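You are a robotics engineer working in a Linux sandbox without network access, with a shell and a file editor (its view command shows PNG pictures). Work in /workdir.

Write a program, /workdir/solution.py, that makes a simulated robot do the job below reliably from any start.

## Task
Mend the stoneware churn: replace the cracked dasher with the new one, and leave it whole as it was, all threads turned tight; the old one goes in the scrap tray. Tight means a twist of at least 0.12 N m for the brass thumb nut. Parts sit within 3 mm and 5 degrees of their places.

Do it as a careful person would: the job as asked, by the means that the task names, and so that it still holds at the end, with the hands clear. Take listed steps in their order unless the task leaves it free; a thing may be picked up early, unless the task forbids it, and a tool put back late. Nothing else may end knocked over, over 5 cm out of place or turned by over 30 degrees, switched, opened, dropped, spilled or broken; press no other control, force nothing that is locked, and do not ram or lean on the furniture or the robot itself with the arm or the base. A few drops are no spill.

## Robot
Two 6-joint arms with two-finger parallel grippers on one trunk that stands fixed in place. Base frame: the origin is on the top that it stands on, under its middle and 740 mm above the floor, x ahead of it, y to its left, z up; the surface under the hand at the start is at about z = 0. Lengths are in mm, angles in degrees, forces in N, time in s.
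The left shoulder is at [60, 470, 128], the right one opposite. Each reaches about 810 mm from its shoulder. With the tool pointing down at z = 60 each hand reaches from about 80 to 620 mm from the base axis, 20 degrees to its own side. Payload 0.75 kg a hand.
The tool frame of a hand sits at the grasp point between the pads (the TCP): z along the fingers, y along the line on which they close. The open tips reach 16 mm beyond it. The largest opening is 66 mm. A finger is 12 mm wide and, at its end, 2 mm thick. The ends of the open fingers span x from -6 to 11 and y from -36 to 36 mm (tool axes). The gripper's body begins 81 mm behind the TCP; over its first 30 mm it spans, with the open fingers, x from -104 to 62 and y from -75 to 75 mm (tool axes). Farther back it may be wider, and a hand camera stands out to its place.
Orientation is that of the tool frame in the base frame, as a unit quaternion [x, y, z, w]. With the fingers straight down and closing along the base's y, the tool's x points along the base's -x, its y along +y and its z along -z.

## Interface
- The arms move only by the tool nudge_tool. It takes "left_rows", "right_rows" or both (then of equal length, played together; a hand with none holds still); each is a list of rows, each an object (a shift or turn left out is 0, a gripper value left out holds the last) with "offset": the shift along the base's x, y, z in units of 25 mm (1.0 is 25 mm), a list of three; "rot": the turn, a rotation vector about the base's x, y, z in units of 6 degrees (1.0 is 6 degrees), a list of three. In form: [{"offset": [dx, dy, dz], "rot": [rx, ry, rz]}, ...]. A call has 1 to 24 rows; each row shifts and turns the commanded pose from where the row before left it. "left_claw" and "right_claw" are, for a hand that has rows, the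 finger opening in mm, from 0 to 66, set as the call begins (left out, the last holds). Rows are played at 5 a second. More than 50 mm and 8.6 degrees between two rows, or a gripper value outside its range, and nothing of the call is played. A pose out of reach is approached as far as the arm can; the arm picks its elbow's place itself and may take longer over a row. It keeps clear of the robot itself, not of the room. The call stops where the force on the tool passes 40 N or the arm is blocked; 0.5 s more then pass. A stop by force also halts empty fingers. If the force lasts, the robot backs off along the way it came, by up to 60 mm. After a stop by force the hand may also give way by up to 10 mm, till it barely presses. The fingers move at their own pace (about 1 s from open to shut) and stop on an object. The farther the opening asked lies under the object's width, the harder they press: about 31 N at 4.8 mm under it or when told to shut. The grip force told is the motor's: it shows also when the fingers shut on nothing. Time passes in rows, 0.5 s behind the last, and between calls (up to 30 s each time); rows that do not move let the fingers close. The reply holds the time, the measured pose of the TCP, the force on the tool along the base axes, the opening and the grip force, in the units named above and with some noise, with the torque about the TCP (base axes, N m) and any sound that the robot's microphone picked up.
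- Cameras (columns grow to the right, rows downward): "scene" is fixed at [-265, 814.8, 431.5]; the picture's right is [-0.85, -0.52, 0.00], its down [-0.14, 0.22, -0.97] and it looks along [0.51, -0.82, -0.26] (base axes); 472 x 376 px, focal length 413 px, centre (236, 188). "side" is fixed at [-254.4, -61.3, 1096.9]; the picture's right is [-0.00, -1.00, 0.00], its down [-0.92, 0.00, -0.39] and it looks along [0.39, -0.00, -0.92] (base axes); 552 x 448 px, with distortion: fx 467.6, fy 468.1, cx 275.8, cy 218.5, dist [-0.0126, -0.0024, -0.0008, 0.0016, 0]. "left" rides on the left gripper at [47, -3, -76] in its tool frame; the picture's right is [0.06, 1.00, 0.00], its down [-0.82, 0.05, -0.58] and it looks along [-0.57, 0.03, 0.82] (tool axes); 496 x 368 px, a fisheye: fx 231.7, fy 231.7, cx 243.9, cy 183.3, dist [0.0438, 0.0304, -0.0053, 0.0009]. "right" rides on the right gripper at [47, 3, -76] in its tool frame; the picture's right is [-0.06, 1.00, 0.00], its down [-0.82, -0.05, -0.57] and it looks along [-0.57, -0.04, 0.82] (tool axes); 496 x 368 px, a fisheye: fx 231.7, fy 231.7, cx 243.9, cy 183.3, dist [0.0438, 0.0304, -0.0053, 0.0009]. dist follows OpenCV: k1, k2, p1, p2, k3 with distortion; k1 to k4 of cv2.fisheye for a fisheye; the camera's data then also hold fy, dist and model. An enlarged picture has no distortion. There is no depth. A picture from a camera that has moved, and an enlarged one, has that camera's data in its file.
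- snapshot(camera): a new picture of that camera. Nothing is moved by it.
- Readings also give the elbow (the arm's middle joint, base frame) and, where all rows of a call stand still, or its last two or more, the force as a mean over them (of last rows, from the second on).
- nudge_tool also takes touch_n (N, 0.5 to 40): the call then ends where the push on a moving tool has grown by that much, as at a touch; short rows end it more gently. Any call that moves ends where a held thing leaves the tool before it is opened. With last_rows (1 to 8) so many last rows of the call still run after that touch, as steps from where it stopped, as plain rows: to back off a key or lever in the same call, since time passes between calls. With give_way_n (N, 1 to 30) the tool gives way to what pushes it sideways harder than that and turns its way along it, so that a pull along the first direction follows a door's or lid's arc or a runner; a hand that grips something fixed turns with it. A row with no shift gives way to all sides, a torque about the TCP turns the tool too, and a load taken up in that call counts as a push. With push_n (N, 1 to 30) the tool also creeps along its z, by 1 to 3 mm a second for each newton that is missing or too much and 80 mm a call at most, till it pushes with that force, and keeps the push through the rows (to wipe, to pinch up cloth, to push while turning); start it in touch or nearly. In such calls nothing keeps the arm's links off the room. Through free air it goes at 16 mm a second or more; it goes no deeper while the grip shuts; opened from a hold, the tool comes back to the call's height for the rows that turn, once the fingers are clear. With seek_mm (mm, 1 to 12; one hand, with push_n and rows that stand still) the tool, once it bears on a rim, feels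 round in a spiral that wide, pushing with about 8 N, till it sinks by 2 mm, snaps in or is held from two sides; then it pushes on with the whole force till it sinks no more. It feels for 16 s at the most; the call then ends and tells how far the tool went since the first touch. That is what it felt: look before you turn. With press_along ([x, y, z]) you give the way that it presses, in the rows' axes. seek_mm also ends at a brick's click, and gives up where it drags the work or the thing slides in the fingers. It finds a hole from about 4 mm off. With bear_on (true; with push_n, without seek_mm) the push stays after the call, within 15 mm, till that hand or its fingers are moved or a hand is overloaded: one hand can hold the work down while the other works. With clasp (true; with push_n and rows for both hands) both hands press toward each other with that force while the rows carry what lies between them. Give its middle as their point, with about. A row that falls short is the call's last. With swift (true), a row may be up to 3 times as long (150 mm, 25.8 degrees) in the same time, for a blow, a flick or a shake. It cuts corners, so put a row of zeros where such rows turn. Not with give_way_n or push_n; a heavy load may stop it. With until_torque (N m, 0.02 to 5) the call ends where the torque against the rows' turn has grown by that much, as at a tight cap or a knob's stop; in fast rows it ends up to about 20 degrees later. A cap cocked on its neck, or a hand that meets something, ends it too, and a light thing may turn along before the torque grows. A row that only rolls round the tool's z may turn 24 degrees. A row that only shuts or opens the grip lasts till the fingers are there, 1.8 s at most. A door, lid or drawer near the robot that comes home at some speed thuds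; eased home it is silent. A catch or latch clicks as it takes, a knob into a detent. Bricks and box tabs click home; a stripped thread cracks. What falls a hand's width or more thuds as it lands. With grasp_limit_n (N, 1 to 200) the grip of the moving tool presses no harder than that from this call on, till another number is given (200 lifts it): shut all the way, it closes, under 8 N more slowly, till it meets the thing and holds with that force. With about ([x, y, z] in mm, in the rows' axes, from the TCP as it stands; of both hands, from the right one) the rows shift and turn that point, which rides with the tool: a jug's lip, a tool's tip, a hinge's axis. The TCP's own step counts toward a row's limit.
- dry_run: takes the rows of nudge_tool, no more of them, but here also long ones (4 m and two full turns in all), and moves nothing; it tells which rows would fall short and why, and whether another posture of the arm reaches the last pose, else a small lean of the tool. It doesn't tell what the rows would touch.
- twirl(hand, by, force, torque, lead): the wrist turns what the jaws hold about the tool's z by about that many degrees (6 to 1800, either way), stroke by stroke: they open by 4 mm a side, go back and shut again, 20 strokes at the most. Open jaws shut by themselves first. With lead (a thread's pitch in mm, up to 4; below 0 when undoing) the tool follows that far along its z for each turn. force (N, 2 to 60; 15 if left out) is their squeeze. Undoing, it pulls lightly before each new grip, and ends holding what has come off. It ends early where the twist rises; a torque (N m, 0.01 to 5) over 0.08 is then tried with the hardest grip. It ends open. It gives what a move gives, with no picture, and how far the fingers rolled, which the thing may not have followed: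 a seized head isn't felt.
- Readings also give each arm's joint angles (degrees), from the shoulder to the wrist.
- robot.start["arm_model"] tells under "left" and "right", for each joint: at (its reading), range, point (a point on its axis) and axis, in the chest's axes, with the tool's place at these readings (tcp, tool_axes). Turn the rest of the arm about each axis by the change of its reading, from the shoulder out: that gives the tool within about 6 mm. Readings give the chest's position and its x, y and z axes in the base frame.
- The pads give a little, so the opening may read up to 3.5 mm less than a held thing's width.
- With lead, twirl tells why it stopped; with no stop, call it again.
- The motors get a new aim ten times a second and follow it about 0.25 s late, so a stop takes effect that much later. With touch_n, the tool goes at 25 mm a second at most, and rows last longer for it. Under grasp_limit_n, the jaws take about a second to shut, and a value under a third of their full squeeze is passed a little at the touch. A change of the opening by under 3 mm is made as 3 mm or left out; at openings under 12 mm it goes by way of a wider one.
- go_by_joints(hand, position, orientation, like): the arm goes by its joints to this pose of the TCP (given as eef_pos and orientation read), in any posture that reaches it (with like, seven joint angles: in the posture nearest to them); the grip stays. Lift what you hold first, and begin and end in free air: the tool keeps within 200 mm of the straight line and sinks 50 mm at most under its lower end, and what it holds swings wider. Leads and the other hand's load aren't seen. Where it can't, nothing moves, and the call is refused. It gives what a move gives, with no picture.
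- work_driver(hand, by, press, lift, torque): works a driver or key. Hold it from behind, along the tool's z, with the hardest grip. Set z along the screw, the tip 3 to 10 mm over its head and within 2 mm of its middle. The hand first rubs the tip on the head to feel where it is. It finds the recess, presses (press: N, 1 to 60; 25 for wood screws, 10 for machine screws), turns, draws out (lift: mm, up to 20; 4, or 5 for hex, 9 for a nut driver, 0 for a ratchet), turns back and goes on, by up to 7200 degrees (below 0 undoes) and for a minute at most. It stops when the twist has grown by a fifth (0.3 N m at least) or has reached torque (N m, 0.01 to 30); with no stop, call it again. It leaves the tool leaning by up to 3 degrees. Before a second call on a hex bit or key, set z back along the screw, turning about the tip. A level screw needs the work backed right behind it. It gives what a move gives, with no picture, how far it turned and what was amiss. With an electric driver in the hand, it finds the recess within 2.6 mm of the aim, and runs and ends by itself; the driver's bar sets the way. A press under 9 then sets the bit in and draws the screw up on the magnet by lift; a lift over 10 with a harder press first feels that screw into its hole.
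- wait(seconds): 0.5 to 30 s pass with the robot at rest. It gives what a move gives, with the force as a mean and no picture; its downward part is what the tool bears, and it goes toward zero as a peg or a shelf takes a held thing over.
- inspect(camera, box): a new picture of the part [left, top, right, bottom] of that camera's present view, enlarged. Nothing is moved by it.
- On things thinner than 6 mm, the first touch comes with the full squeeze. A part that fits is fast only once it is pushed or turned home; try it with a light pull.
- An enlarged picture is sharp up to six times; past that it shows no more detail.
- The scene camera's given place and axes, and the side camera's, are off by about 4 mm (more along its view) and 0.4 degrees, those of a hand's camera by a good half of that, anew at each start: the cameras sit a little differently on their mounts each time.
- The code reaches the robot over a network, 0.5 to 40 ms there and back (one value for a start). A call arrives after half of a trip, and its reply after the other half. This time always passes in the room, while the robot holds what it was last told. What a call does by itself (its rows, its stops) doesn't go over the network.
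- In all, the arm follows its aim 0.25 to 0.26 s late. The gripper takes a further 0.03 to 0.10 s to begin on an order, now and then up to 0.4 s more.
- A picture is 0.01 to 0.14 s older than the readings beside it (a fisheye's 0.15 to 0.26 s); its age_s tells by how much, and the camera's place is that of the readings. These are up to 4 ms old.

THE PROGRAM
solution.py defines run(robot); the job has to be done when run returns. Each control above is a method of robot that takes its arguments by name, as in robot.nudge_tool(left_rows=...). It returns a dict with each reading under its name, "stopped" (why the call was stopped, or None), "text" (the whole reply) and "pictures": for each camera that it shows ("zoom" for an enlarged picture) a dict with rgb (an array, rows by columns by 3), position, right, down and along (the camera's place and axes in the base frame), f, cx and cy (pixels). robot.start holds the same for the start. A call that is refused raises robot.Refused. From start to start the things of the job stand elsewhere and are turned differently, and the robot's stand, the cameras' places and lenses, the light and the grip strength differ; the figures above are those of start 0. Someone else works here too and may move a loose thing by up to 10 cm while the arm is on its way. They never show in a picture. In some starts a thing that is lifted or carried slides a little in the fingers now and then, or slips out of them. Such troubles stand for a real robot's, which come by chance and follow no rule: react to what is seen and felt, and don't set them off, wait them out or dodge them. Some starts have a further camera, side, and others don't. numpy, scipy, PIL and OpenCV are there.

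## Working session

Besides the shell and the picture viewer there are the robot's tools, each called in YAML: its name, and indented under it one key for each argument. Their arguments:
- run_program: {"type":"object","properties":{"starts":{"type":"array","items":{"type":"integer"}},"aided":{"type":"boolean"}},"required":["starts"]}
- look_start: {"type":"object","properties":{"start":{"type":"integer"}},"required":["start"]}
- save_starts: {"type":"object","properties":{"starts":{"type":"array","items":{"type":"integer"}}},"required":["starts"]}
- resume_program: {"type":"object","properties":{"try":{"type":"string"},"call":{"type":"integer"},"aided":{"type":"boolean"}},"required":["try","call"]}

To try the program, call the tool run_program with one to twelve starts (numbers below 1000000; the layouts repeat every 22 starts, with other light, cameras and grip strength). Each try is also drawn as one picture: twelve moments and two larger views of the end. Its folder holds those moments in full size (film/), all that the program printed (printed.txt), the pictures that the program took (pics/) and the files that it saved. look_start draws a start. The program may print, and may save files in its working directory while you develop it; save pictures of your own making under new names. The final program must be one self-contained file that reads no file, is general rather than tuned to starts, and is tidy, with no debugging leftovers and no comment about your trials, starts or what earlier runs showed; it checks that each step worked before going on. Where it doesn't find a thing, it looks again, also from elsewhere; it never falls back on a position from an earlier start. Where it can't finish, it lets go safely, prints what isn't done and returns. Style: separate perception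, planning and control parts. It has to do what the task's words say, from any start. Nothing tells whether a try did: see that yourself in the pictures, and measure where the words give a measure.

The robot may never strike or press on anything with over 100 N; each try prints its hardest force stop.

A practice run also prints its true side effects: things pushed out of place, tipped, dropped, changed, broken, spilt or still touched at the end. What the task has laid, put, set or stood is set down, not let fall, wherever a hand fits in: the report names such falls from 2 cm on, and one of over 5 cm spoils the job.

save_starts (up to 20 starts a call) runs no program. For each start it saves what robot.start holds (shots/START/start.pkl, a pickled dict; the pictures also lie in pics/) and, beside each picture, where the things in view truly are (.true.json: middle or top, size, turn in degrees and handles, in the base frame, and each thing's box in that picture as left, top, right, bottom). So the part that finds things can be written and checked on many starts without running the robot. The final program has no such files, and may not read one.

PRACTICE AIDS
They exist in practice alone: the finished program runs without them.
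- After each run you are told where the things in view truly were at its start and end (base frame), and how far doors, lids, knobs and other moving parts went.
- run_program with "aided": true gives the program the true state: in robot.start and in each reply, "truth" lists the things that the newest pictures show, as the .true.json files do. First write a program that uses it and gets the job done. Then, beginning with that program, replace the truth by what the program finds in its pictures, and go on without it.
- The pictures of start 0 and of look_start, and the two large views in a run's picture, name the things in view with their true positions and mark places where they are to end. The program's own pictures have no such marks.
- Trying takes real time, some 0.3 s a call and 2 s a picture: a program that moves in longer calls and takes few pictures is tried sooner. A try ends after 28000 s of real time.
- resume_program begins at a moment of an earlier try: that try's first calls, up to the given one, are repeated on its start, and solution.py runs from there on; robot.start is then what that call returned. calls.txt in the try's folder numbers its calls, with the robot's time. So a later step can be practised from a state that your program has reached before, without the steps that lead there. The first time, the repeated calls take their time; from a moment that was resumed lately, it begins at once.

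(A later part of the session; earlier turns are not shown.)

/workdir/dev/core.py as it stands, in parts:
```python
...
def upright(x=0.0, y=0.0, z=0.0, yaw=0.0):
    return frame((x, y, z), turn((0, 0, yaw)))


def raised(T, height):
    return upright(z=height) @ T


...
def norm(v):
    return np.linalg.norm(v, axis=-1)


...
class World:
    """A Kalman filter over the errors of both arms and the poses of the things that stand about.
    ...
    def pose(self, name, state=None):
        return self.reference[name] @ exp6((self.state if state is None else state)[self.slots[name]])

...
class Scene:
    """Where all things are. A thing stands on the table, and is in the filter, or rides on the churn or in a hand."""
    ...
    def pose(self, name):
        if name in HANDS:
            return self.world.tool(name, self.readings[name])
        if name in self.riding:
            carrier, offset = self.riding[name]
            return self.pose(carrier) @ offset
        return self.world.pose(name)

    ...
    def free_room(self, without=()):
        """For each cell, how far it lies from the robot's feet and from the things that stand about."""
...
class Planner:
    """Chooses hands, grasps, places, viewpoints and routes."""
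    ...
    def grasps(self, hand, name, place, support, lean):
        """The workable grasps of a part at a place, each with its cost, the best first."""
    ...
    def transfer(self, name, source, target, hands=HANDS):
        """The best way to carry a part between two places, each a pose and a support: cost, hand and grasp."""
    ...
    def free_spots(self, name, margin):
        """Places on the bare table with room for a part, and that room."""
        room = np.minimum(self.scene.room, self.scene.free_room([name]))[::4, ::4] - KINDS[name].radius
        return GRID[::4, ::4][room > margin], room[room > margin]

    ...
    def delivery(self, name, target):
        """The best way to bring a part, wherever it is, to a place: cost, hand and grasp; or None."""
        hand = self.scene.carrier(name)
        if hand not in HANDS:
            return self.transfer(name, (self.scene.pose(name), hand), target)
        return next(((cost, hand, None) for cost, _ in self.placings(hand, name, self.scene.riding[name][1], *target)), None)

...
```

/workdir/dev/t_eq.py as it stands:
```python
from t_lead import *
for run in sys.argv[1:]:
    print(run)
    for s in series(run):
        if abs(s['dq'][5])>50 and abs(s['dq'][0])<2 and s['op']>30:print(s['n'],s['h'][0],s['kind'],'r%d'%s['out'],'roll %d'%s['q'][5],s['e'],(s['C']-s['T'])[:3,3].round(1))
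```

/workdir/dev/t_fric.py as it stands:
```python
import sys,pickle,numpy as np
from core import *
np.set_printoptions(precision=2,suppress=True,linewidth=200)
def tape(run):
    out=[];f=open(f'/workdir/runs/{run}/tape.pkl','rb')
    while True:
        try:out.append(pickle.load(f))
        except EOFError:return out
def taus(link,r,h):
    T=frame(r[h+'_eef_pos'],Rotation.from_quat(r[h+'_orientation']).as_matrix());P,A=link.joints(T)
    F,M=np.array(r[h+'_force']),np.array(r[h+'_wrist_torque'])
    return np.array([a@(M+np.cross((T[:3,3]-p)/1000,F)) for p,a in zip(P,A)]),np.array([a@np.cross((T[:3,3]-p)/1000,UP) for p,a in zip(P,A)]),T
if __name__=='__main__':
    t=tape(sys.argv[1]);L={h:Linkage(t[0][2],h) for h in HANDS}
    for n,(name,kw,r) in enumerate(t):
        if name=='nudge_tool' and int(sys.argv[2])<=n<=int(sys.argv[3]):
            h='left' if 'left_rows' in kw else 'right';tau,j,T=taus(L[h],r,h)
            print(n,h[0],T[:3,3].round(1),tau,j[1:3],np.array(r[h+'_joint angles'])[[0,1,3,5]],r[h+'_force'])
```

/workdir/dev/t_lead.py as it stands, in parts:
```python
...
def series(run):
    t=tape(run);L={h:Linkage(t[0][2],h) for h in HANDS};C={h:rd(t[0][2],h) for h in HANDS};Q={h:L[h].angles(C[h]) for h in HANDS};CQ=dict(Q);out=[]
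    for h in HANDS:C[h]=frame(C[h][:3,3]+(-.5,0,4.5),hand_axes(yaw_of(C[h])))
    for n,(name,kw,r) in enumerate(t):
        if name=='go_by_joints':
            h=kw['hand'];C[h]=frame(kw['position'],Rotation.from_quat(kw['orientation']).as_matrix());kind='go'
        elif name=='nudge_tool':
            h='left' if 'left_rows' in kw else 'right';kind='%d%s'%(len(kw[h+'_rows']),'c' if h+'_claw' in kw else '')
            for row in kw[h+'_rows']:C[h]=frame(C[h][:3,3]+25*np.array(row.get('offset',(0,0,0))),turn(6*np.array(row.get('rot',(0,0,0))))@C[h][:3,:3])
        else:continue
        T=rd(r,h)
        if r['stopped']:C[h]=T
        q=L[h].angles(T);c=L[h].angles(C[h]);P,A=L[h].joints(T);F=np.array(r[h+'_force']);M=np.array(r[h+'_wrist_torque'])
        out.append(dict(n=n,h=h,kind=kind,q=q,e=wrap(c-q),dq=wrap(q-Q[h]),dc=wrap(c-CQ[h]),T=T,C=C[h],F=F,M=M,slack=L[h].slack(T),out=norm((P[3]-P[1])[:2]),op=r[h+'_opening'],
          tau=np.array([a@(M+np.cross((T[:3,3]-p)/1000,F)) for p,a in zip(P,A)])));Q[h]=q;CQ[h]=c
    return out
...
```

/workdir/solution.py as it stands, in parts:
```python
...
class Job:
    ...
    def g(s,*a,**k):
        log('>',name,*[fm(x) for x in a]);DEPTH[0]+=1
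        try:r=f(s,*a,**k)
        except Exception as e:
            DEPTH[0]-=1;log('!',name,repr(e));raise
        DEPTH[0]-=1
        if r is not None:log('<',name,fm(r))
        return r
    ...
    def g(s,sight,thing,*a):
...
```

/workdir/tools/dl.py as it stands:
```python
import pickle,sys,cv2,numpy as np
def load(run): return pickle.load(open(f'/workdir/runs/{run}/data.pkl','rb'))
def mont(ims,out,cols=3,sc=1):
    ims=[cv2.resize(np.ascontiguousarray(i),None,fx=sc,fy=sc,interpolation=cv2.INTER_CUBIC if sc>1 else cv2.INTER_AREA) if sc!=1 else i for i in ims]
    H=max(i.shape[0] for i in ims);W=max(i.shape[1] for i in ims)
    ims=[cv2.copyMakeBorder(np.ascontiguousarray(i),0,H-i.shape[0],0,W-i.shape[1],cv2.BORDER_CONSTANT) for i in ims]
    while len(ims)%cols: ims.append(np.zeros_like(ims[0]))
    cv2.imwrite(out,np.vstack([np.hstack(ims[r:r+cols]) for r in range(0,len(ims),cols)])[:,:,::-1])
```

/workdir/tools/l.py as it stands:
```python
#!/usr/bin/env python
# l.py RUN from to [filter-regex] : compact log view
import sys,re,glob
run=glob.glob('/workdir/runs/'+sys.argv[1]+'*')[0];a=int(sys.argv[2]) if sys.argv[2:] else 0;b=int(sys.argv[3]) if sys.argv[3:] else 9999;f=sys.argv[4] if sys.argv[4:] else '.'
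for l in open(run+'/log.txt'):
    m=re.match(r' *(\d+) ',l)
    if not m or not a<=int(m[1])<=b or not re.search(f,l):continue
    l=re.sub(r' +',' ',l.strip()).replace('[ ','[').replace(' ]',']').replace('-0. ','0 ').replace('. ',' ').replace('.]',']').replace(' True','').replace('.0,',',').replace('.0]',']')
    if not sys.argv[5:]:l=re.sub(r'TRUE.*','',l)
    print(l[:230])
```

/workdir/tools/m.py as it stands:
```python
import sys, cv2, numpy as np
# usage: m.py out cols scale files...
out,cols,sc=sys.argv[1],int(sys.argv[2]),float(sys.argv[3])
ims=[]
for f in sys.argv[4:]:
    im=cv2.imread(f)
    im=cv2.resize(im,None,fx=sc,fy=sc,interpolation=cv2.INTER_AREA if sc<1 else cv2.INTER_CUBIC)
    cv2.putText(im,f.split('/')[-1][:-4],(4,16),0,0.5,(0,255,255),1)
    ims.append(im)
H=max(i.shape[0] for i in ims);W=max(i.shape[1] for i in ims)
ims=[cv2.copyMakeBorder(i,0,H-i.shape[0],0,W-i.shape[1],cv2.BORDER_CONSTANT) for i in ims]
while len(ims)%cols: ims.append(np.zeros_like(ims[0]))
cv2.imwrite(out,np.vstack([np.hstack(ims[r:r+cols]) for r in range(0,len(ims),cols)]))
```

```bash
cd /workdir; python tools/l.py 019_start4 135 200 | cut -c1-150; cd dev;  python t_lead.py 019_start4 130 200 | cut -c1-140
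```

```text
135 # observe churn m 0.90 s 0.87 <[176.7 -13.6 -0]|-115 t0.1> d [0.1 -0.2 0 0 0 0.1] 
135 < regard sight
136 # measure lid m 0.96 s 0.90 <[176.6 -13.6 100.3]|-115 t0.3> d [0 0 0.3 0.1 0.2 0] off <[-0.1 0 100.3]|0 t0.2> 
137  r s25.0 <[175.9 -10.5 169.2]|-104 t0.5> [1 2 4] gap 32.4 [1 -1.2] lag 0.0 push -2
138  r s19.4 <[176.5 -11.4 151.6]|-104 t0.6> [1 2 4] gap 14.8 [0.4 -0.3] lag 0.0 push -1
139  r s8.9 <[177.2 -11.7 142.3]|-104 t0.7> [1 1 4] gap 5.5 [-0.3 0] lag 0.0 push -1
140  r s5.0 <[177 -12.6 134.8]|-105 t0.7> [1 2 4] gap -2.0 [-0.1 0.9] lag 0.0 push -1
141  r relax <[176.7 -13.9 134.8]|-105 t1.1> F [-1 -6 -1] Tz 0.05 op 44.8
141 > lift right lid
142  r s4.0 <[176.6 -14.4 142.3]|-105 t1.4> [-2 -8 -6] gap 59.1 [0.1 0.5] lag 0.0 push -3
143  r s22.0 <[176.1 -14.6 163.4]|-104 t2.1> [1 3 -7] gap 58.0 [0.6 0.7] lag 0.0 push -2
144  r s22.0 <[176.6 -15.8 184.4]|-104 t2.1> [0 2 -8] gap 37.0 [0 1.9] lag 0.0 push -1
145  r s22.0 <[175.8 -14.8 209.2]|-104 t1.3> [-3 -13 -6] gap 12.2 [0.9 0.9] lag 0.0 push -3
146  r pause <[175.8 -14.9 210]|-104 t1.3> F [-4 -14 -7] Tz 0.01 op 44.8
147 # measure lid m 0.92 s 0.70 <[176 -15.2 175.6]|-115 t0.4> d [0.3 0.5 0 0.1 -0.1 0] off <[-0.6 -0.2 34.4]|10 t1.1> 
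147 > set_down right lid <[420 -470 0]|-0 t0.0> None
149  r travel <[419.2 -469.3 87]|-170 t1.4> F [2 0 3] Tz 0.06 op 44.8
150 # measure lid m 0.99 s 0.70 <[418.8 -469.4 52.5]|180 t0.4> d [0 0 0 0 0 0] off <[-0.5 -0.2 34.4]|10 t1.1> 
151  r s25.0 <[420.7 -469.5 61.8]|-170 t1.1> [1 0 3] gap 27.4 [-0.6 -0.3] lag 0.0 push -3
152  r s16.4 <[419 -470.6 45.3]|-170 t1.1> [0 1 3] gap 10.8 [1.1 0.8] lag 0.0 push -2
153  r s6.5 <[420.4 -470 37.5]|-170 t1.1> [1 0 3] gap 3.1 [-0.3 0.2] lag 0.0 push -2
154  r s3.0 <[419.9 -469.3 35.1]|-170 t1.2> [0 0 5] gap 5.6 [0.2 -0.6] lag 0.5 push -1
155  r s3.0 <[420.3 -469.1 34.1]|-170 t1.0> [1 0 15] gap 4.7 [-0.2 -0.7] lag 2.6 push 10
155 > let_go right lid
156  r relax <[419.8 -468.9 34.5]|-169 t1.2> F [-2 0 -3] Tz 0.06 op 44.8
157  r let_go <[421 -468.6 94.2]|-169 t2.1> F [1 0 -8] Tz 0.03 op 63.8
158 # observe lid m 0.90 s 0.93 <[420 -469.1 0]|-180 t0.0> d [0.2 0 0 0 0 0] 
158 > bring old dasher tray
158 > take_hold right old dasher <[177 -11.8 116]|-104 t0.0>
158 > regard right churn <[177 -11.8 171]|-104 t0.0> 42
160  r travel <[176.9 -12.6 172.8]|-104 t0.4> F [-4 -13 -5] Tz 0.00 op 41.8
161 # observe churn m 0.76 s 0.80 <[176.8 -13.6 -0]|-115 t0.1> d [-0.1 0.1 0 0 0 0.1] 
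161 < regard sight
162  r s25.0 <[177.5 -10.6 150.6]|-104 t0.2> [1 2 4] gap 34.7 [-0.4 -1.3] lag 2.8 push -1
163  r s20.8 <[177.5 -11.1 131.8]|-104 t0.4> [1 1 4] gap 15.9 [-0.4 -0.7] lag 0.0 push -1
164  r s9.5 <[177.3 -12 120.8]|-104 t0.6> [1 1 5] gap 4.8 [-0.2 0.2] lag 0.0 push -0
165  r s4.3 <[177.3 -12.4 115.9]|-104 t0.6> [1 1 4] gap -0.1 [-0.2 0.6] lag 0.0 push -2
166  r relax <[177.1 -12.1 118.2]|-104 t0.7> F [-4 -7 -5] Tz 0.00 op 20.8
166 > lift right old dasher
167  r s4.0 <[177.3 -11.8 124.9]|-104 t1.0> [-4 -9 -5] gap 130.3 [-0.2 -0.3] lag 0.0 push -4
168  r s22.0 <[177.4 -11.2 144.3]|-104 t1.7> [-3 -1 -6] gap 130.9 [-0.4 -0.9] lag 2.6 push -4
169  r s22.0 <[177.3 -11.2 167.4]|-104 t1.7> [0 2 -6] gap 107.7 [-0.2 -0.9] lag 0.0 push -3
170  r s22.0 <[176.9 -12.1 196.2]|-104 t1.2> [0 2 -7] gap 79.0 [0.2 -0.1] lag 0.0 push -2
171  r s22.0 <[177.6 -11.2 220.8]|-104 t1.5> [-4 -14 -7] gap 54.4 [-0.5 -1] lag 0.0 push -2
172  r s22.0 <[178 -11.4 245.2]|-104 t1.2> [-4 -15 -9] gap 30.0 [-0.9 -0.7] lag 0.0 push -0
173  r s18.0 <[177.7 -11.5 265.5]|-104 t1.4> [-4 -16 -10] gap 9.7 [-0.6 -0.6] lag 0.0 push 0
174  r pause <[177.5 -11.5 265.8]|-104 t1.4> F [-3 -16 -10] Tz 0.02 op 20.8
175 # measure old dasher m 0.89 s 0.78 <[177.7 -14.1 180.3]|-113 t0.4> d [-0.1 0.3 2.7 0 0.4 1.4] off <[0.4 -0.5 85.5]|10 t1.3> 
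175 > set_down right old dasher <[295 -295 4]|120 t0.0> tray
175 > regard right tray <[296.7 -293.4 219.5]|-140 t1.3>
176  r travel <[297.8 -291.4 219.8]|-140 t1.7> F [8 7 4] Tz -0.05 op 20.8
177 # colour tray <[290 -300 0]|120 t0.0> 
177 < regard sight
178  r travel <[294.3 -297.9 142.5]|-141 t1.4> F [1 1 4] Tz -0.03 op 20.8
179 # measure old dasher m 0.89 s 0.78 <[292.6 -299.8 57]|-150 t0.3> d [0 0 0 0 0 -0] off <[0.5 -0.5 85.5]|10 t1.3> 
180  r s25.0 <[290.7 -299.2 117.1]|-141 t2.2> [-1 0 4] gap 27.6 [1 0.7] lag 0.0 push -2
181  r s16.6 <[290.6 -298.6 100]|-141 t2.1> [1 -1 5] gap 10.5 [1.1 0.2] lag 0.0 push -1
182  r s6.3 <[292.4 -298.8 92.9]|-140 t1.8> [0 1 4] gap 3.4 [-0.7 0.4] lag 0.0 push -1
183  r s3.0 <[291.4 -298.6 89.9]|-141 t1.8> [0 0 7] gap 5.4 [0.3 0.2] lag 0.0 push 1
184  r s3.0 <[292.1 -297.9 89.7]|-141 t1.6> [0 -2 19] gap 5.2 [-0.4 -0.5] lag 2.8 push 12
184 > let_go right old dasher
185  r relax <[291.4 -298.1 90.6]|-140 t1.9> F [-4 -4 -4] Tz 0.03 op 20.8
186  r let_go <[292.9 -296.6 149.6]|-140 t2.7> F [2 1 -7] Tz 0.03 op 41.8
187 # observe old dasher m 0.87 s 1.00 <[289.9 -299.4 4]|-152 t0.0> d [0 0.3 0 0 0 -1.7] 
187 > bring new dasher churn
187 > take_hold right new dasher <[5.9 -252.5 86]|-76 t0.0>
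188  r travel <[6.5 -250.1 157.6]|-76 t0.7> F [-1 9 0] Tz 0.01 op 41.8
189 # observe new dasher False m 0.23 s 1.00 <[6.3 -254.4 -0]|77 t0.1> d [0 0 0 0 0 0] 
189 # observe new dasher m 0.74 s 0.89 <[-14.3 -203.8 0]|79 t0.0> d [-0.1 -0.2 0 0 0 -0] 
189 # find new dasher m 0.74 s 0.89 <[-14.3 -203.8 0]|79 t0.0> d [44.7 31.3 0 -0.1 0 2.2] 
189 ! take_hold Trouble('the new dasher was moved')
189 ! bring Trouble('the new dasher was moved')
189 Traceback (most recent call last):
130 r 1 r301 | 1: dq -0.01 e 0.80 t -5.0 | 2: dq 0.14 e 0.76 t -3.2 | 4: dq -0.28 e -1.57 t 0.8
131 r 1 r302 | 1: dq -0.01 e -0.52 t 1.2 | 2: dq -0.10 e -0.15 t 2.1 | 4: dq 0.80 e -0.80 t 0.5
132 r 8c r308 | 1: dq -6.22 e -1.64 t 2.1 | 2: dq -6.27 e -0.03 t 1.2 | 4: dq 13.08 e -0.38 t -0.7
134 r 16c r471 | 1: dq 24.97 e -0.14 t 1.4 | 2: dq -57.24 e -0.23 t 4.0 | 4: dq 28.28 e -0.34 t 2.5
137 r 2 r473 | 1: dq 0.36 e -0.47 t -1.6 | 2: dq 3.74 e 1.05 t -1.3 | 4: dq -4.07 e -1.18 t -0.1
138 r 1 r473 | 1: dq 0.19 e -0.43 t -1.8 | 2: dq 3.06 e 1.34 t -1.5 | 4: dq -3.11 e -1.46 t -0.2
139 r 1 r473 | 1: dq 0.22 e -0.45 t -1.7 | 2: dq 1.44 e 1.29 t -1.3 | 4: dq -1.61 e -1.38 t -0.0
140 r 1 r472 | 1: dq 0.02 e -0.34 t -1.7 | 2: dq 1.41 e 0.63 t -1.6 | 4: dq -1.43 e -0.83 t -0.2
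141 r 2c r472 | 1: dq 0.02 e -1.33 t 0.1 | 2: dq -0.03 e -0.22 t 1.6 | 4: dq 0.41 e -0.41 t 1.0
142 r 1 r473 | 1: dq -0.08 e -1.36 t 2.2 | 2: dq -1.32 e 0.17 t 3.3 | 4: dq 1.72 e -0.74 t 1.3
143 r 1 r474 | 1: dq 0.02 e -2.68 t 3.2 | 2: dq -4.07 e -0.06 t 1.1 | 4: dq 4.69 e -0.58 t -0.9
144 r 1 r473 | 1: dq -0.33 e -2.47 t 3.4 | 2: dq -3.49 e -1.08 t 1.5 | 4: dq 3.80 e 0.32 t -0.7
145 r 1 r471 | 1: dq -0.13 e 0.03 t 1.6 | 2: dq -4.55 e -1.21 t 3.9 | 4: dq 3.90 e 0.28 t 2.4
146 r 1 r471 | 1: dq -0.03 e 0.06 t 2.1 | 2: dq -0.11 e -1.10 t 4.4 | 4: dq 0.14 e 0.15 t 2.6
148 r 24 r355 | 1: dq -19.82 e 0.23 t -0.7 | 2: dq 47.43 e 0.41 t -0.5 | 4: dq -27.43 e -1.21 t 0.2
149 r 3 r362 | 1: dq 3.09 e 0.16 t -0.7 | 2: dq 1.31 e 0.40 t -1.0 | 4: dq -4.38 e -1.13 t -0.0
151 r 2 r362 | 1: dq 2.34 e 0.09 t -0.8 | 2: dq 2.23 e 0.46 t -0.8 | 4: dq -4.92 e -1.05 t 0.1
152 r 1 r360 | 1: dq 1.41 e 0.35 t -0.9 | 2: dq 1.71 e 0.05 t -0.5 | 4: dq -3.13 e -0.72 t 0.3
153 r 1 r362 | 1: dq 1.07 e -0.01 t -0.9 | 2: dq 0.22 e 0.31 t -0.9 | 4: dq -1.28 e -0.93 t 0.0
154 r 1 r362 | 1: dq 0.27 e 0.05 t -1.5 | 2: dq 0.18 e 0.34 t -0.9 | 4: dq -0.32 e -1.07 t 0.2
155 r 1 r361 | 1: dq 0.04 e 0.35 t -5.2 | 2: dq 0.16 e 0.38 t -3.6 | 4: dq -0.43 e -1.24 t 0.2
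156 r 1 r362 | 1: dq 0.01 e -0.81 t 1.0 | 2: dq -0.09 e -0.16 t 1.4 | 4: dq 0.31 e -0.31 t 0.2
157 r 8c r366 | 1: dq -5.06 e -2.04 t 2.6 | 2: dq -6.04 e 0.03 t 1.6 | 4: dq 11.92 e -0.64 t -0.4
159 r 24c r471 | 1: dq 16.29 e -0.20 t 1.1 | 2: dq -39.40 e -0.01 t 3.8 | 4: dq 21.55 e -0.60 t 2.4
160 r 1c r471 | 1: dq -0.03 e -0.17 t 1.4 | 2: dq 0.01 e -0.02 t 4.0 | 4: dq -0.07 e -0.53 t 2.4
162 r 2 r472 | 1: dq 0.53 e -0.33 t -1.8 | 2: dq 3.40 e 0.86 t -1.6 | 4: dq -4.25 e -1.09 t -0.2
163 r 1 r473 | 1: dq 0.63 e -0.39 t -1.7 | 2: dq 2.61 e 1.35 t -1.3 | 4: dq -2.92 e -1.47 t 0.0
164 r 1 r472 | 1: dq 0.36 e -0.41 t -2.3 | 2: dq 1.56 e 1.11 t -1.6 | 4: dq -1.70 e -1.19 t 0.0
165 r 1 r472 | 1: dq 0.12 e -0.36 t -1.4 | 2: dq 0.77 e 0.90 t -1.1 | 4: dq -0.88 e -1.08 t 0.1
166 r 2c r473 | 1: dq 0.02 e -1.33 t 2.1 | 2: dq -0.48 e 0.23 t 3.2 | 4: dq 0.55 e -0.55 t 1.3
167 r 1 r474 | 1: dq -0.01 e -1.48 t 2.3 | 2: dq -1.30 e 0.21 t 3.7 | 4: dq 1.55 e -0.59 t 1.6
168 r 1 r477 | 1: dq 0.05 e -2.94 t 2.3 | 2: dq -3.82 e 0.04 t 1.8 | 4: dq 4.43 e -0.19 t 0.1
169 r 1 r477 | 1: dq -0.36 e -3.32 t 2.6 | 2: dq -3.85 e 0.25 t 1.2 | 4: dq 4.21 e -0.38 t -0.5
170 r 1 r474 | 1: dq -0.54 e -3.16 t 3.4 | 2: dq -4.63 e 0.48 t 1.6 | 4: dq 4.67 e -0.64 t -0.6
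171 r 1 r476 | 1: dq 1.19 e -1.04 t 1.8 | 2: dq -6.63 e 0.99 t 4.1 | 4: dq 5.76 e -0.94 t 2.7
172 r 1 r475 | 1: dq 1.08 e -0.60 t 2.1 | 2: dq -6.52 e 0.26 t 4.3 | 4: dq 5.17 e -0.10 t 3.0
173 r 1 r475 | 1: dq 2.06 e -0.78 t 2.2 | 2: dq -7.47 e 0.56 t 4.2 | 4: dq 5.57 e -0.48 t 3.1
174 r 1 r475 | 1: dq 0.02 e -0.80 t 2.1 | 2: dq -0.10 e 0.66 t 4.2 | 4: dq 0.08 e -0.55 t 3.1
176 r 15 r300 | 1: dq -39.04 e -2.05 t 0.2 | 2: dq 61.60 e 0.89 t -3.0 | 4: dq -22.30 e -0.83 t -1.8
178 r 5 r293 | 1: dq 1.26 e -0.21 t -0.8 | 2: dq 13.78 e 1.16 t -1.2 | 4: dq -15.27 e -1.14 t 0.0
180 r 2 r292 | 1: dq 1.56 e 0.21 t -0.8 | 2: dq 3.54 e 1.01 t -0.5 | 4: dq -4.37 e -1.25 t 0.4
181 r 1 r292 | 1: dq 1.47 e 0.13 t -1.1 | 2: dq 2.02 e 0.97 t -1.0 | 4: dq -3.52 e -1.45 t 0.3
182 r 1 r292 | 1: dq 0.68 e 0.04 t -1.0 | 2: dq 0.76 e 0.91 t -1.0 | 4: dq -1.77 e -1.23 t 0.2
183 r 1 r291 | 1: dq 0.15 e 0.26 t -1.7 | 2: dq 0.49 e 0.77 t -1.4 | 4: dq -0.67 e -1.10 t 0.4
184 r 1 r291 | 1: dq 0.02 e 0.54 t -5.0 | 2: dq 0.03 e 1.07 t -4.2 | 4: dq -0.33 e -1.48 t 0.7
185 r 1 r292 | 1: dq 0.01 e -0.50 t 1.0 | 2: dq -0.22 e -0.03 t 2.7 | 4: dq 0.56 e -0.56 t 0.9
186 r 8c r297 | 1: dq -3.56 e -1.74 t 1.8 | 2: dq -8.37 e -0.14 t 1.2 | 4: dq 12.73 e -0.33 t -0.7
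188 r 14c r226 | 1: dq -14.10 e -1.71 t -0.1 | 2: dq 11.20 e 1.00 t -2.8 | 4: dq 0.92 e -0.49 t -2.1
```

```bash
cd /workdir/dev; sed -i "s/C\[h\]=frame(C\[h\]\[:3,3\]+25\*np.array(row.get('offset',(0,0,0))),turn(6\*np.array(row.get('rot',(0,0,0))))@C\[h\]\[:3,:3\])/C[h]=frame(np.round(C[h][:3,3]+25*np.array(row.get('offset',(0,0,0))),1),turn(6*np.array(row.get('rot',(0,0,0))))@C[h][:3,:3])/" t_lead.py; python t_eq.py 019_start4 019_start2 017_start0 | cut -c1-140;  python t_lead.py 019_start4 130 200 | grep " 2c"
```

```text
019_start4
32 r 13c r476 roll -1 [ 0.14 -0.64 -0.34  0.02 -0.02  0.55] [-1.1  0.6  7.3]
34 r 13c r476 roll 68 [ 0.03 -1.37 -0.26  0.02  0.02  0.27] [-0.6 -1.1 13. ]
36 r 14c r474 roll 148 [-0.05 -1.85 -0.5   0.04  0.14  0.32] [-0.3 -2.2 18.3]
45 r 17c r474 roll 148 [-0.   -0.98 -0.57 -0.01  0.24  0.63] [ 0.2  0.5 11.3]
54 r 17c r474 roll 148 [-0.02 -1.15 -0.25 -0.05 -0.01  0.58] [ 0.4  0.  11.1]
60 r 17c r475 roll 149 [-0.02 -1.07 -0.46  0.06  0.06  0.45] [ 0.1  0.6 11.5]
67 r 17c r475 roll 148 [ 0.07 -1.16 -0.05 -0.03 -0.47  0.73] [-0.2  1.  10.1]
76 r 17c r473 roll 149 [-0.03 -1.22 -0.23  0.06 -0.01  0.28] [ 0.  -0.1 11.5]
82 r 17c r475 roll 148 [-0.08 -1.4  -0.2   0.12  0.    0.52] [ 0.1 -0.5 12.9]
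91 r 17c r470 roll 149 [ 0.06 -1.49 -0.4   0.09 -0.06  0.41] [-0.7  0.5 14.7]
019_start2
37 l 12c r420 roll 0 [-0.01 -0.58 -0.03 -0.11 -0.25  0.47] [-0.4 -0.3  4.5]
39 l 13c r420 roll 70 [ 0.07 -0.77 -0.61 -0.1   0.16  0.32] [ 0.3 -0.4  9. ]
41 l 14c r420 roll 150 [ 0.03 -1.23 -0.75 -0.03  0.11  0.26] [ 0.1  0.  13.1]
50 l 17c r420 roll 151 [-0.05 -1.14 -0.21 -0.13 -0.19  0.17] [-0.6 -0.9  9.6]
54 l 17c r419 roll 151 [-0.01 -1.06 -0.39 -0.    0.14  0.3 ] [ 0.  -0.3  9.9]
59 l 17c r419 roll 150 [-0.05 -1.17 -0.4  -0.05 -0.01  0.44] [-0.3 -0.9 10.8]
63 l 17c r419 roll 151 [-0.05 -1.12 -0.53  0.1   0.24  0.32] [ 0.1 -0.4 11. ]
67 l 17c r419 roll 150 [ 0.   -1.17 -0.4  -0.12 -0.23  0.56] [ 0.1 -1.5 10.8]
76 l 17c r417 roll 151 [-0.07 -1.09 -0.47 -0.04 -0.05  0.29] [-0.3 -1.2 10.5]
83 l 17c r417 roll 151 [-0.05 -1.23 -0.29 -0.04 -0.23  0.45] [-0.2 -1.  10.6]
017_start0
46 l 8c r242 roll -56 [-0.01 -0.24  0.11 -0.14 -0.11 -0.27] [-0.6  0.2  0.4]
49 l 19c r245 roll 56 [-0.22  0.04 -0.29  0.24  0.1   0.17] [ 0.2 -0.9  1.4]
53 l 10 r247 roll 136 [-0.04 -0.48 -0.53  0.09 -0.3   0.4 ] [ 0.9 -2.1  4.9]
64 l 15 r243 roll 149 [-0.15 -0.33 -0.13  0.02 -0.09  0.18] [-0.3 -0.9  2.1]
71 l 15 r246 roll 149 [-0.03 -0.36 -0.38 -0.05 -0.24  0.47] [ 0.5 -2.3  3.5]
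79 l 15 r243 roll 149 [-0.05 -0.74 -0.23  0.04 -0.25  0.2 ] [ 0.4 -1.4  4.4]
86 l 15 r244 roll 149 [-0.18 -0.54 -0.39  0.08 -0.24  0.19] [ 0.3 -2.3  4.4]
92 l 15 r244 roll 149 [-0.05 -0.41 -0.25  0.05 -0.48  0.15] [ 0.8 -2.4  3.1]
98 l 15 r244 roll 149 [-0.12 -0.29 -0.31  0.09 -0.11 -0.02] [ 0.3 -1.6  2.9]
105 l 15 r247 roll 149 [-0.19 -0.41 -0.49  0.08 -0.04  0.15] [ 0.2 -2.1  4.3]
113 l 15 r244 roll 149 [-0.05 -0.78 -0.14  0.1  -0.12  0.21] [ 0.3 -0.4  4.1]
119 l 20 r250 roll 12 [-0.05  0.21 -0.9   0.17  0.36 -0.42] [ 1.1 -2.   3.8]
141 r 2c r472 | 1: dq 0.02 e -1.18 t 0.1 | 2: dq -0.03 e -1.19 t 1.6 | 4: dq 0.41 e 0.41 t 1.0
166 r 2c r473 | 1: dq 0.02 e -1.25 t 2.1 | 2: dq -0.48 e -0.58 t 3.2 | 4: dq 0.55 e 0.19 t 1.3
```

```bash
cd /workdir/dev; cat > rp.py <<'EOF'
# load(run, upto) -> replays the run's own code offline and returns its globals and the job
import sys,os,shutil,types,gc,pickle
def load(run,upto=None,src=None,draw=False):
    shutil.rmtree('/tmp/rp',ignore_errors=True);os.makedirs('/tmp/rp');os.chdir('/tmp/rp')
    if draw:os.environ['DRAW']='1'
    m=types.ModuleType('sol');sys.modules['sol']=m;g=m.__dict__
    exec(compile(open(src or f'/workdir/runs/{run}/solution.py').read(),'solution.py','exec'),g)
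    jobs=[];init=g['Job'].__init__
    def new(s,*a):jobs.append(s);init(s,*a)
    g['Job'].__init__=new
    g['TAPE']=g['Tape'](None,run,upto)
    try:g['_run'](g['TAPE'])
    except g['TapeEnd']:pass
    return m,jobs[0]
def dump(job,path):
    sc=job.scene;w=sc.world
    pickle.dump(dict(scene={k:v for k,v in vars(sc).items() if k!='world'},world={k:v for k,v in vars(w).items() if k!='links'}),open(path,'wb'))
def restore(run,path):
    import core;from t_fric import tape
    d=pickle.load(open(path,'rb'));w=core.World(tape(run)[0][2]);vars(w).update(d['world']);sc=core.Scene(w);vars(sc).update(d['scene']);return sc,core.Planner(sc)
if __name__=='__main__':
    m,job=load(sys.argv[1],int(sys.argv[2]) if sys.argv[2:] else None);dump(job,'/tmp/state.pkl')
EOF
export OMP_NUM_THREADS=1 OPENBLAS_NUM_THREADS=1; time python rp.py 019_start2; cat > /tmp/t.py <<'EOF'
import sys;sys.path.insert(0,'/workdir/dev')
from core import *;from rp import *
np.set_printoptions(precision=1,suppress=True,linewidth=200)
sc,pl=restore('019_start2','/tmp/state.pkl')
for n in sc.standing:print(n,sc.pose(n)[:2,3])
name='old dasher';tgt=(raised(sc.pose('tray'),4),'tray')
spots, room = pl.free_spots(name, 12)
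farther = np.max([norm(spots - link.shoulder[:2]) for link in pl.links.values()], 0)
for k in (farther + 3 * np.maximum(35 - room, 0) + np.maximum(160 - norm(spots), 0)).argsort()[:25]:
    stop=(upright(*spots[k]),None);a=pl.delivery(name,stop);b=pl.transfer(name,stop,tgt,['right'])
    print(spots[k],int(room[k]),int(farther[k]),a and a[:2],b and b[:2])
for lean in (0,10,20,30,40):print(lean,[round(c,1) for c,_ in pl.grasps('right',name,sc.pose(name),'churn',lean)], [round(c,1) for c,_ in pl.grasps('left',name,sc.pose(name),'churn',lean)][:3])
im=np.uint8(np.clip(np.minimum(sc.room,sc.free_room([name])),0,100)*2.5);cv2.imwrite('/workdir/view/a.png',cv2.resize(im[::-1,::-1],None,fx=2,fy=2))
EOF
python /tmp/t.py
```

```text
sol.Trouble: no hand can bring the old dasher to its place
churn [175.65  66.38]
leaflet [485. 120.]
tray [-60.  45.]
new dasher [  28.55 -272.92]
nut [ 40.38 210.55]
crank [359.25 449.65]
lid [218.92 272.38]
[120. -90.] 33 563 (np.float64(1.9408771597713044), 'left') None
[ 120. -110.] 49 583 (np.float64(2.2425848312008485), 'left') None
[ 140. -110.] 40 585 (np.float64(2.294622556979694), 'left') None
[340. -10.] 24 555 (np.float64(1.7986915330489817), 'left') None
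[ 160. -110.] 36 588 (np.float64(2.6459633721572597), 'left') None
[100. -90.] 34 561 (np.float64(1.9316101960366672), 'left') None
[ 100. -110.] 46 581 (np.float64(2.203926854068719), 'left') None
[340.  10.] 20 555 (np.float64(1.4297353274946933), 'left') None
[320. -70.] 36 599 (np.float64(2.6365284924839703), 'left') None
[320. -50.] 28 581 (np.float64(2.2212989797464404), 'left') None
[ 100. -130.] 57 601 (np.float64(2.571108824744004), 'left') None
[ 180. -110.] 31 592 (np.float64(2.697490484844571), 'left') None
[ 120. -130.] 65 602 (np.float64(2.6567464920505044), 'left') None
[  80. -110.] 34 580 (np.float64(2.2337186704048424), 'left') None
[140. -90.] 21 565 (np.float64(1.994672882248373), 'left') None
[ 140. -130.] 60 605 (np.float64(2.6908043236136803), 'right') None
[340. -30.] 24 573 (np.float64(2.057987261532568), 'left') None
[320. -10.] 14 545 (np.float64(1.5444637712935363), 'left') None
[  80. -130.] 49 600 (np.float64(2.6765487200686353), 'left') None
[ 160. -130.] 56 608 (np.float64(2.7283485767747715), 'right') None
[320. -30.] 19 563 (np.float64(1.9527259918195163), 'left') None
[340. -50.] 27 590 (np.float64(2.4437922868029576), 'left') None
[ 180. -130.] 47 611 (np.float64(2.7683438173604027), 'right') None
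[340. -70.] 32 608 (np.float64(2.724886925977611), 'left') None
[ 200. -130.] 43 616 (np.float64(2.7346283370000353), 'right') None
0 [] [np.float64(0.2), np.float64(0.3), np.float64(0.3)]
10 [] [np.float64(0.9), np.float64(1.0), np.float64(1.0)]
20 [np.float64(2.4), np.float64(2.6), np.float64(2.6)] [np.float64(1.6), np.float64(1.8), np.float64(1.8)]
30 [np.float64(2.4), np.float64(2.8), np.float64(2.8), np.float64(3.3), np.float64(3.3)] [np.float64(2.3), np.float64(2.7), np.float64(2.7)]
40 [np.float64(3.2), np.float64(3.8), np.float64(3.8), np.float64(4.0), np.float64(4.0), np.float64(4.7), np.float64(4.7)] [np.float64(4.0), np.float64(4.0), np.float64(4.2)]
real	0m20.738s
user	0m20.561s
sys	0m0.288s
```

```bash
cd /workdir; python tools/l.py 019_start2 20 36 "search|#" 1 | cut -c1-200; ls runs/019_start2/pics | head -20
```

```text
22 # observe churn m 0.85 s 0.98 <[187.9 70.4 -0]|-18 t0.0> d [0 0 0 0 0 0.1] TRUE(21) [184, 65] z[0, 153] yaw -19.0 tilt 0
22 # find churn m 0.85 s 0.98 <[187.9 70.4 -0]|-18 t0.0> TRUE(21) [184, 65] z[0, 153] yaw -19.0 tilt 0
22 < search (sight)
22 > search churn (<[187.9 70.4 -0]|-18 t0.0>) right
25 # find churn False m 0.50 s 0.77 <[187.9 70.4 -0]|-18 t0.0> d [0 0 0 0 0 0] TRUE(24) [184, 65] z[0, 153] yaw -19.0 tilt 0
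27 # observe churn m 0.68 s 0.82 <[173.6 62.8 -0]|-19 t0.0> d [-5.2 -5.6 0 0 0 0.5] TRUE(26) [184, 65] z[0, 153] yaw -19.0 tilt 0
27 # find churn m 0.68 s 0.82 <[173.6 62.8 -0]|-19 t0.0> d [-11.3 -11.7 0 0 0 -1.1] TRUE(26) [184, 65] z[0, 153] yaw -19.0 tilt 0
27 < search (sight,sight)
27 # colour leaflet <[485 120 0]|105 t0.0> TRUE(26) [489, 125] z[0, 265] yaw -78.0 tilt 0
27 # colour tray <[240 -350 0]|90 t0.0> TRUE(26) [246, -313] z[0, 35] yaw -87.0 tilt 0
27 > search tray (<[240 -350 0]|90 t0.0>,<[235 -325 0]|0 t0.0>,<[555 355 0]|0 t0.0>)
29 # colour tray <[-60 45 0]|30 t0.0> TRUE(28) [246, -313] z[0, 35] yaw -87.0 tilt 0
29 < search (sight)
29 > search new dasher (<[25 -265 0]|30 t0.0>,<[35 -295 0]|50 t0.0>,<[5 -290 0]|10 t0.0>,<[5 -240 0]|70 t0.0>)
31 # find new dasher False m 0.38 s 0.77 TRUE(30) [31, -269] z[0, 111] yaw -153.0 tilt 0
33 # observe new dasher m 0.91 s 1.00 <[28.2 -273.1 0]|26 t0.0> d [0.3 -0.5 0 0 0 -0.4] TRUE(32) [31, -269] z[0, 111] yaw -153.0 tilt 0
33 # find new dasher m 0.91 s 1.00 <[28.2 -273.1 0]|26 t0.0> TRUE(32) [31, -269] z[0, 111] yaw -153.0 tilt 0
33 < search (sight,sight)
36 # observe churn m 0.81 s 0.89 <[172 60.1 -0]|-21 t0.0> d [1.3 1.3 0 0 0 -0.4] TRUE(35) [184, 65] z[0, 153] yaw -19.0 tilt 0
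36 # measure crank m 0.84 s 0.80 <[172.3 60.2 128.9]|-21 t2.6> d [0.3 0.2 0 0.3 2.6 -0.1] off <[0.3 0.2 129]|-0 t2.7> TRUE(35) [209, 56] z[126, 172] yaw -19.0 tilt 3
36 # measure lid m 0.83 s 0.70 <[171.9 60.2 100.2]|-21 t0.1> d [-0.1 0 0.3 0 -0.1 0] off <[-0.1 0 100.3]|-0 t0.1> TRUE(35) [184, 65] z[100, 128] yaw -19.0 tilt 0
36 # measure nut m 0.76 s 1.00 <[172 60.1 142.1]|-21 t0.1> d [0 0 0.2 0 0.1 0] off <[0 0 142.2]|-0 t0.1> TRUE(35) [184, 65] z[142, 154] yaw -19.0 tilt 0
000_left.json
000_left.png
000_right.json
000_right.png
000_scene.json
000_scene.png
000_side.json
000_side.png
004_left.json
004_left.png
007_right.json
007_right.png
010_left.json
010_left.png
012_left.json
012_left.png
015_left.json
015_left.png
019_right.json
019_right.png
```

```bash
cd /workdir; ls runs/019_start2/pics | grep png | sed -n 9,20p | tr '\n' ' '; cd runs/019_start2/pics; python /workdir/tools/m.py /workdir/view/a.png 3 1 $(ls *right.png | sed -n 2,10p)
```

```text
015_left.png 019_right.png 021_right.png 024_right.png 028_left.png 032_right.png 035_right.png 038_right.png 040_right.png 043_right.png 047_left.png 050_left.png 
```

View /workdir/view/a.png

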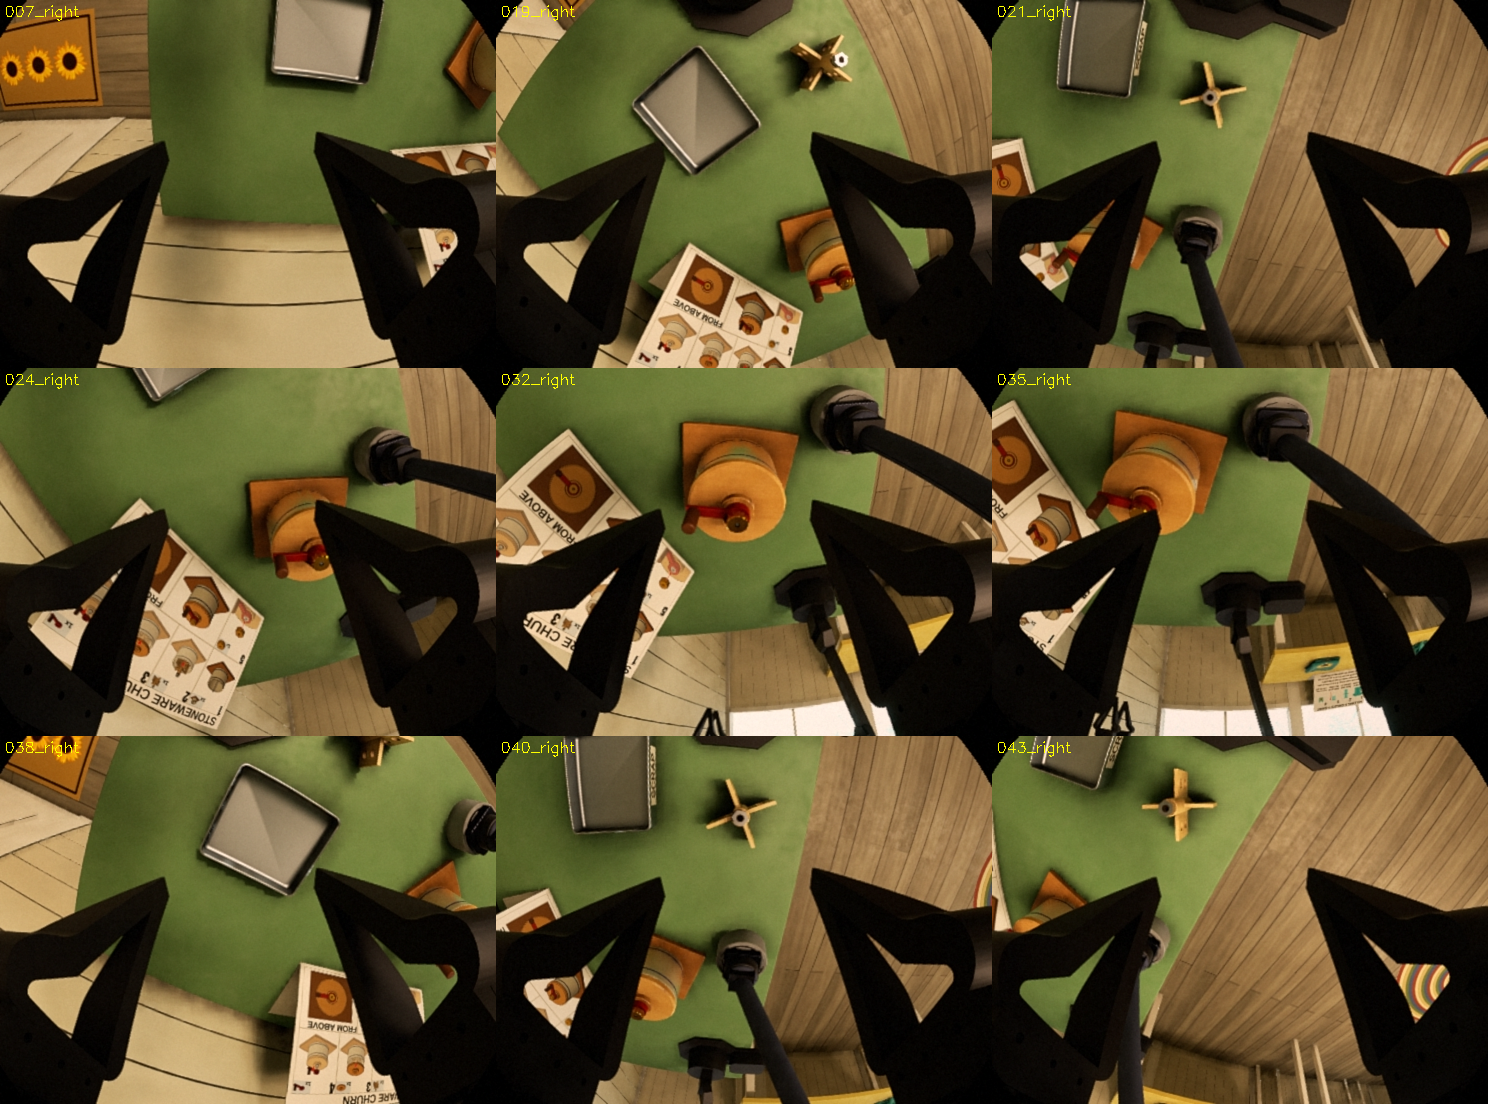

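```bash
cd /workdir; ls shots | tr '\n' ' '; cat dev/lay.py | head -20; cat dev/t_det.py | head -40; sed -n 1,30p dev/ba2.py
```

```text
0 1 10 11 12 13 14 15 16 17 18 19 2 20 21 22 23 24 25 26 27 28 29 3 30 31 32 33 34 35 36 37 38 39 4 5 6 7 8 9 from ba2 import *
import json
def tr(i):
    t={}
    for c in ('scene','side','left','right'):
        for x in json.load(open(f'/workdir/shots/{i}/pics/000_{c}.true.json'))['things']:t[x['name']]=x
    return t
if __name__=='__main__':
  ims=[]
  X,Y=np.meshgrid(np.arange(700,-350,-3.5),np.arange(750,-750,-3.5),indexing='ij')
  def px(p):return (int((750-p[1])/3.5),int((700-p[0])/3.5))
  for i in range(22):
    s=pickle.load(open(f'/workdir/shots/{i}/start.pkl','rb'));v=View(s['pictures']['side'])
    uv=v.pixels(apply(inv(v.pose),np.stack([X,Y,0*X],-1)))
    im=cv2.remap(v.rgb,uv.astype(np.float32),None,cv2.INTER_LINEAR)
    for n,t in tr(i).items():
        if n in('stoneware churn','new dasher','scrap tray','leaflet'):
            P=apply(upright(*t['centre'][:2],0,t['yaw']),np.c_[rect(-.5,.5,-.5,.5)*t['size'][:2],np.zeros(4)])
            cv2.polylines(im,[np.array([px(p) for p in P])],True,(255,0,255),1)
    for h,sg in(('left',1),('right',-1)):
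from t_find import *
run=sys.argv[1];w,sc,sights=setup(run);ims=[]
for n in('stud','lid','nut'):sc.ride(n,'churn',upright(z=KINDS[n].seat))
sc.stand('churn',upright(2000,0),1);sc.find(sights,'churn')
for s in sights:
    it=[]
    for n in sys.argv[2:]:
        t0=time.time();P=sc.propose([s],n,3);t1=time.time();f=sc.detect(s,n)
        print(n,'%.2f %.2f'%(t1-t0,time.time()-t1),[log6(T)[[0,1,5]].round().tolist() for T in P],f and (log6(sc.camera(s)@f.pose).round(),round(f.match,2),round(f.seen,2)))
        if f:it.append((sc.shape(n),f.pose))
    ims.append(draw(s.view,it,sc.blockers(s,'churn')[:4]))
mont(ims,'/workdir/view/a.png',3,.65)
import sys;sys.path[:0]=['/workdir/tools','/workdir/dev']
from dl import *
from core import *
np.set_printoptions(precision=2,suppress=True,linewidth=220)
def draw(view,items,blockers=(),sc=2):
    im=cv2.resize(view.rgb,None,fx=sc,fy=sc,interpolation=cv2.INTER_CUBIC)
    for shape,T in items:
        P,tg,w,_=view.visible(shape,T,blockers)
        if not len(P):continue
        uv,n=view.project(T,P,tg)
        off,st=view.edges_near(uv,n,2)
        for q,o,s in zip(uv,off,st):
            cv2.circle(im,tuple(np.round(((q+.5)*sc-.5)*8).astype(int)),12,(0,255,255) if abs(o)<1 and s>5 else (255,0,255),-1,cv2.LINE_AA,3)
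    return im
def mkobs(d,idx,W,sig=(3,3,3,.4,.4,3),key=None):
    out=[]
    for i in idx:
        r=d[i];T=inv(r['cam'])@W
        out.append(dict(view=View(r['pic']),T=T,prior=T,sig=np.array(sig,float),block=finger_shadow(r['op']).placed(inv(r['mount'])),key=key,cam=r['cam']))
    return out
def bundle(obs,model,G,free,reaches=(6,5,4,3,3,2,2,2)):
    G=dict(G)
    for o in obs:o['T'],_,o['q']=o['view'].fit(model(G,o['key']),o['T'],np.diag(o['sig']**2),o['block'])
    for reach in reaches:
        Hs=np.eye(len(free))*.3;gs=np.zeros(len(free));cache={};allr=[]
        for o in obs:
            key=o['key']
            if key not in cache:cache[key]=(model(G,key),[model({**G,k:G[k]+.02},key) for k in free])
            m,ms=cache[key];v=o['view'];T=o['T'];eye=inv(T)[:3,3]
            P,uv,n,w=v.visible(m,T,o['block']);A=m.outline(eye,v.focal[0])[0]
```

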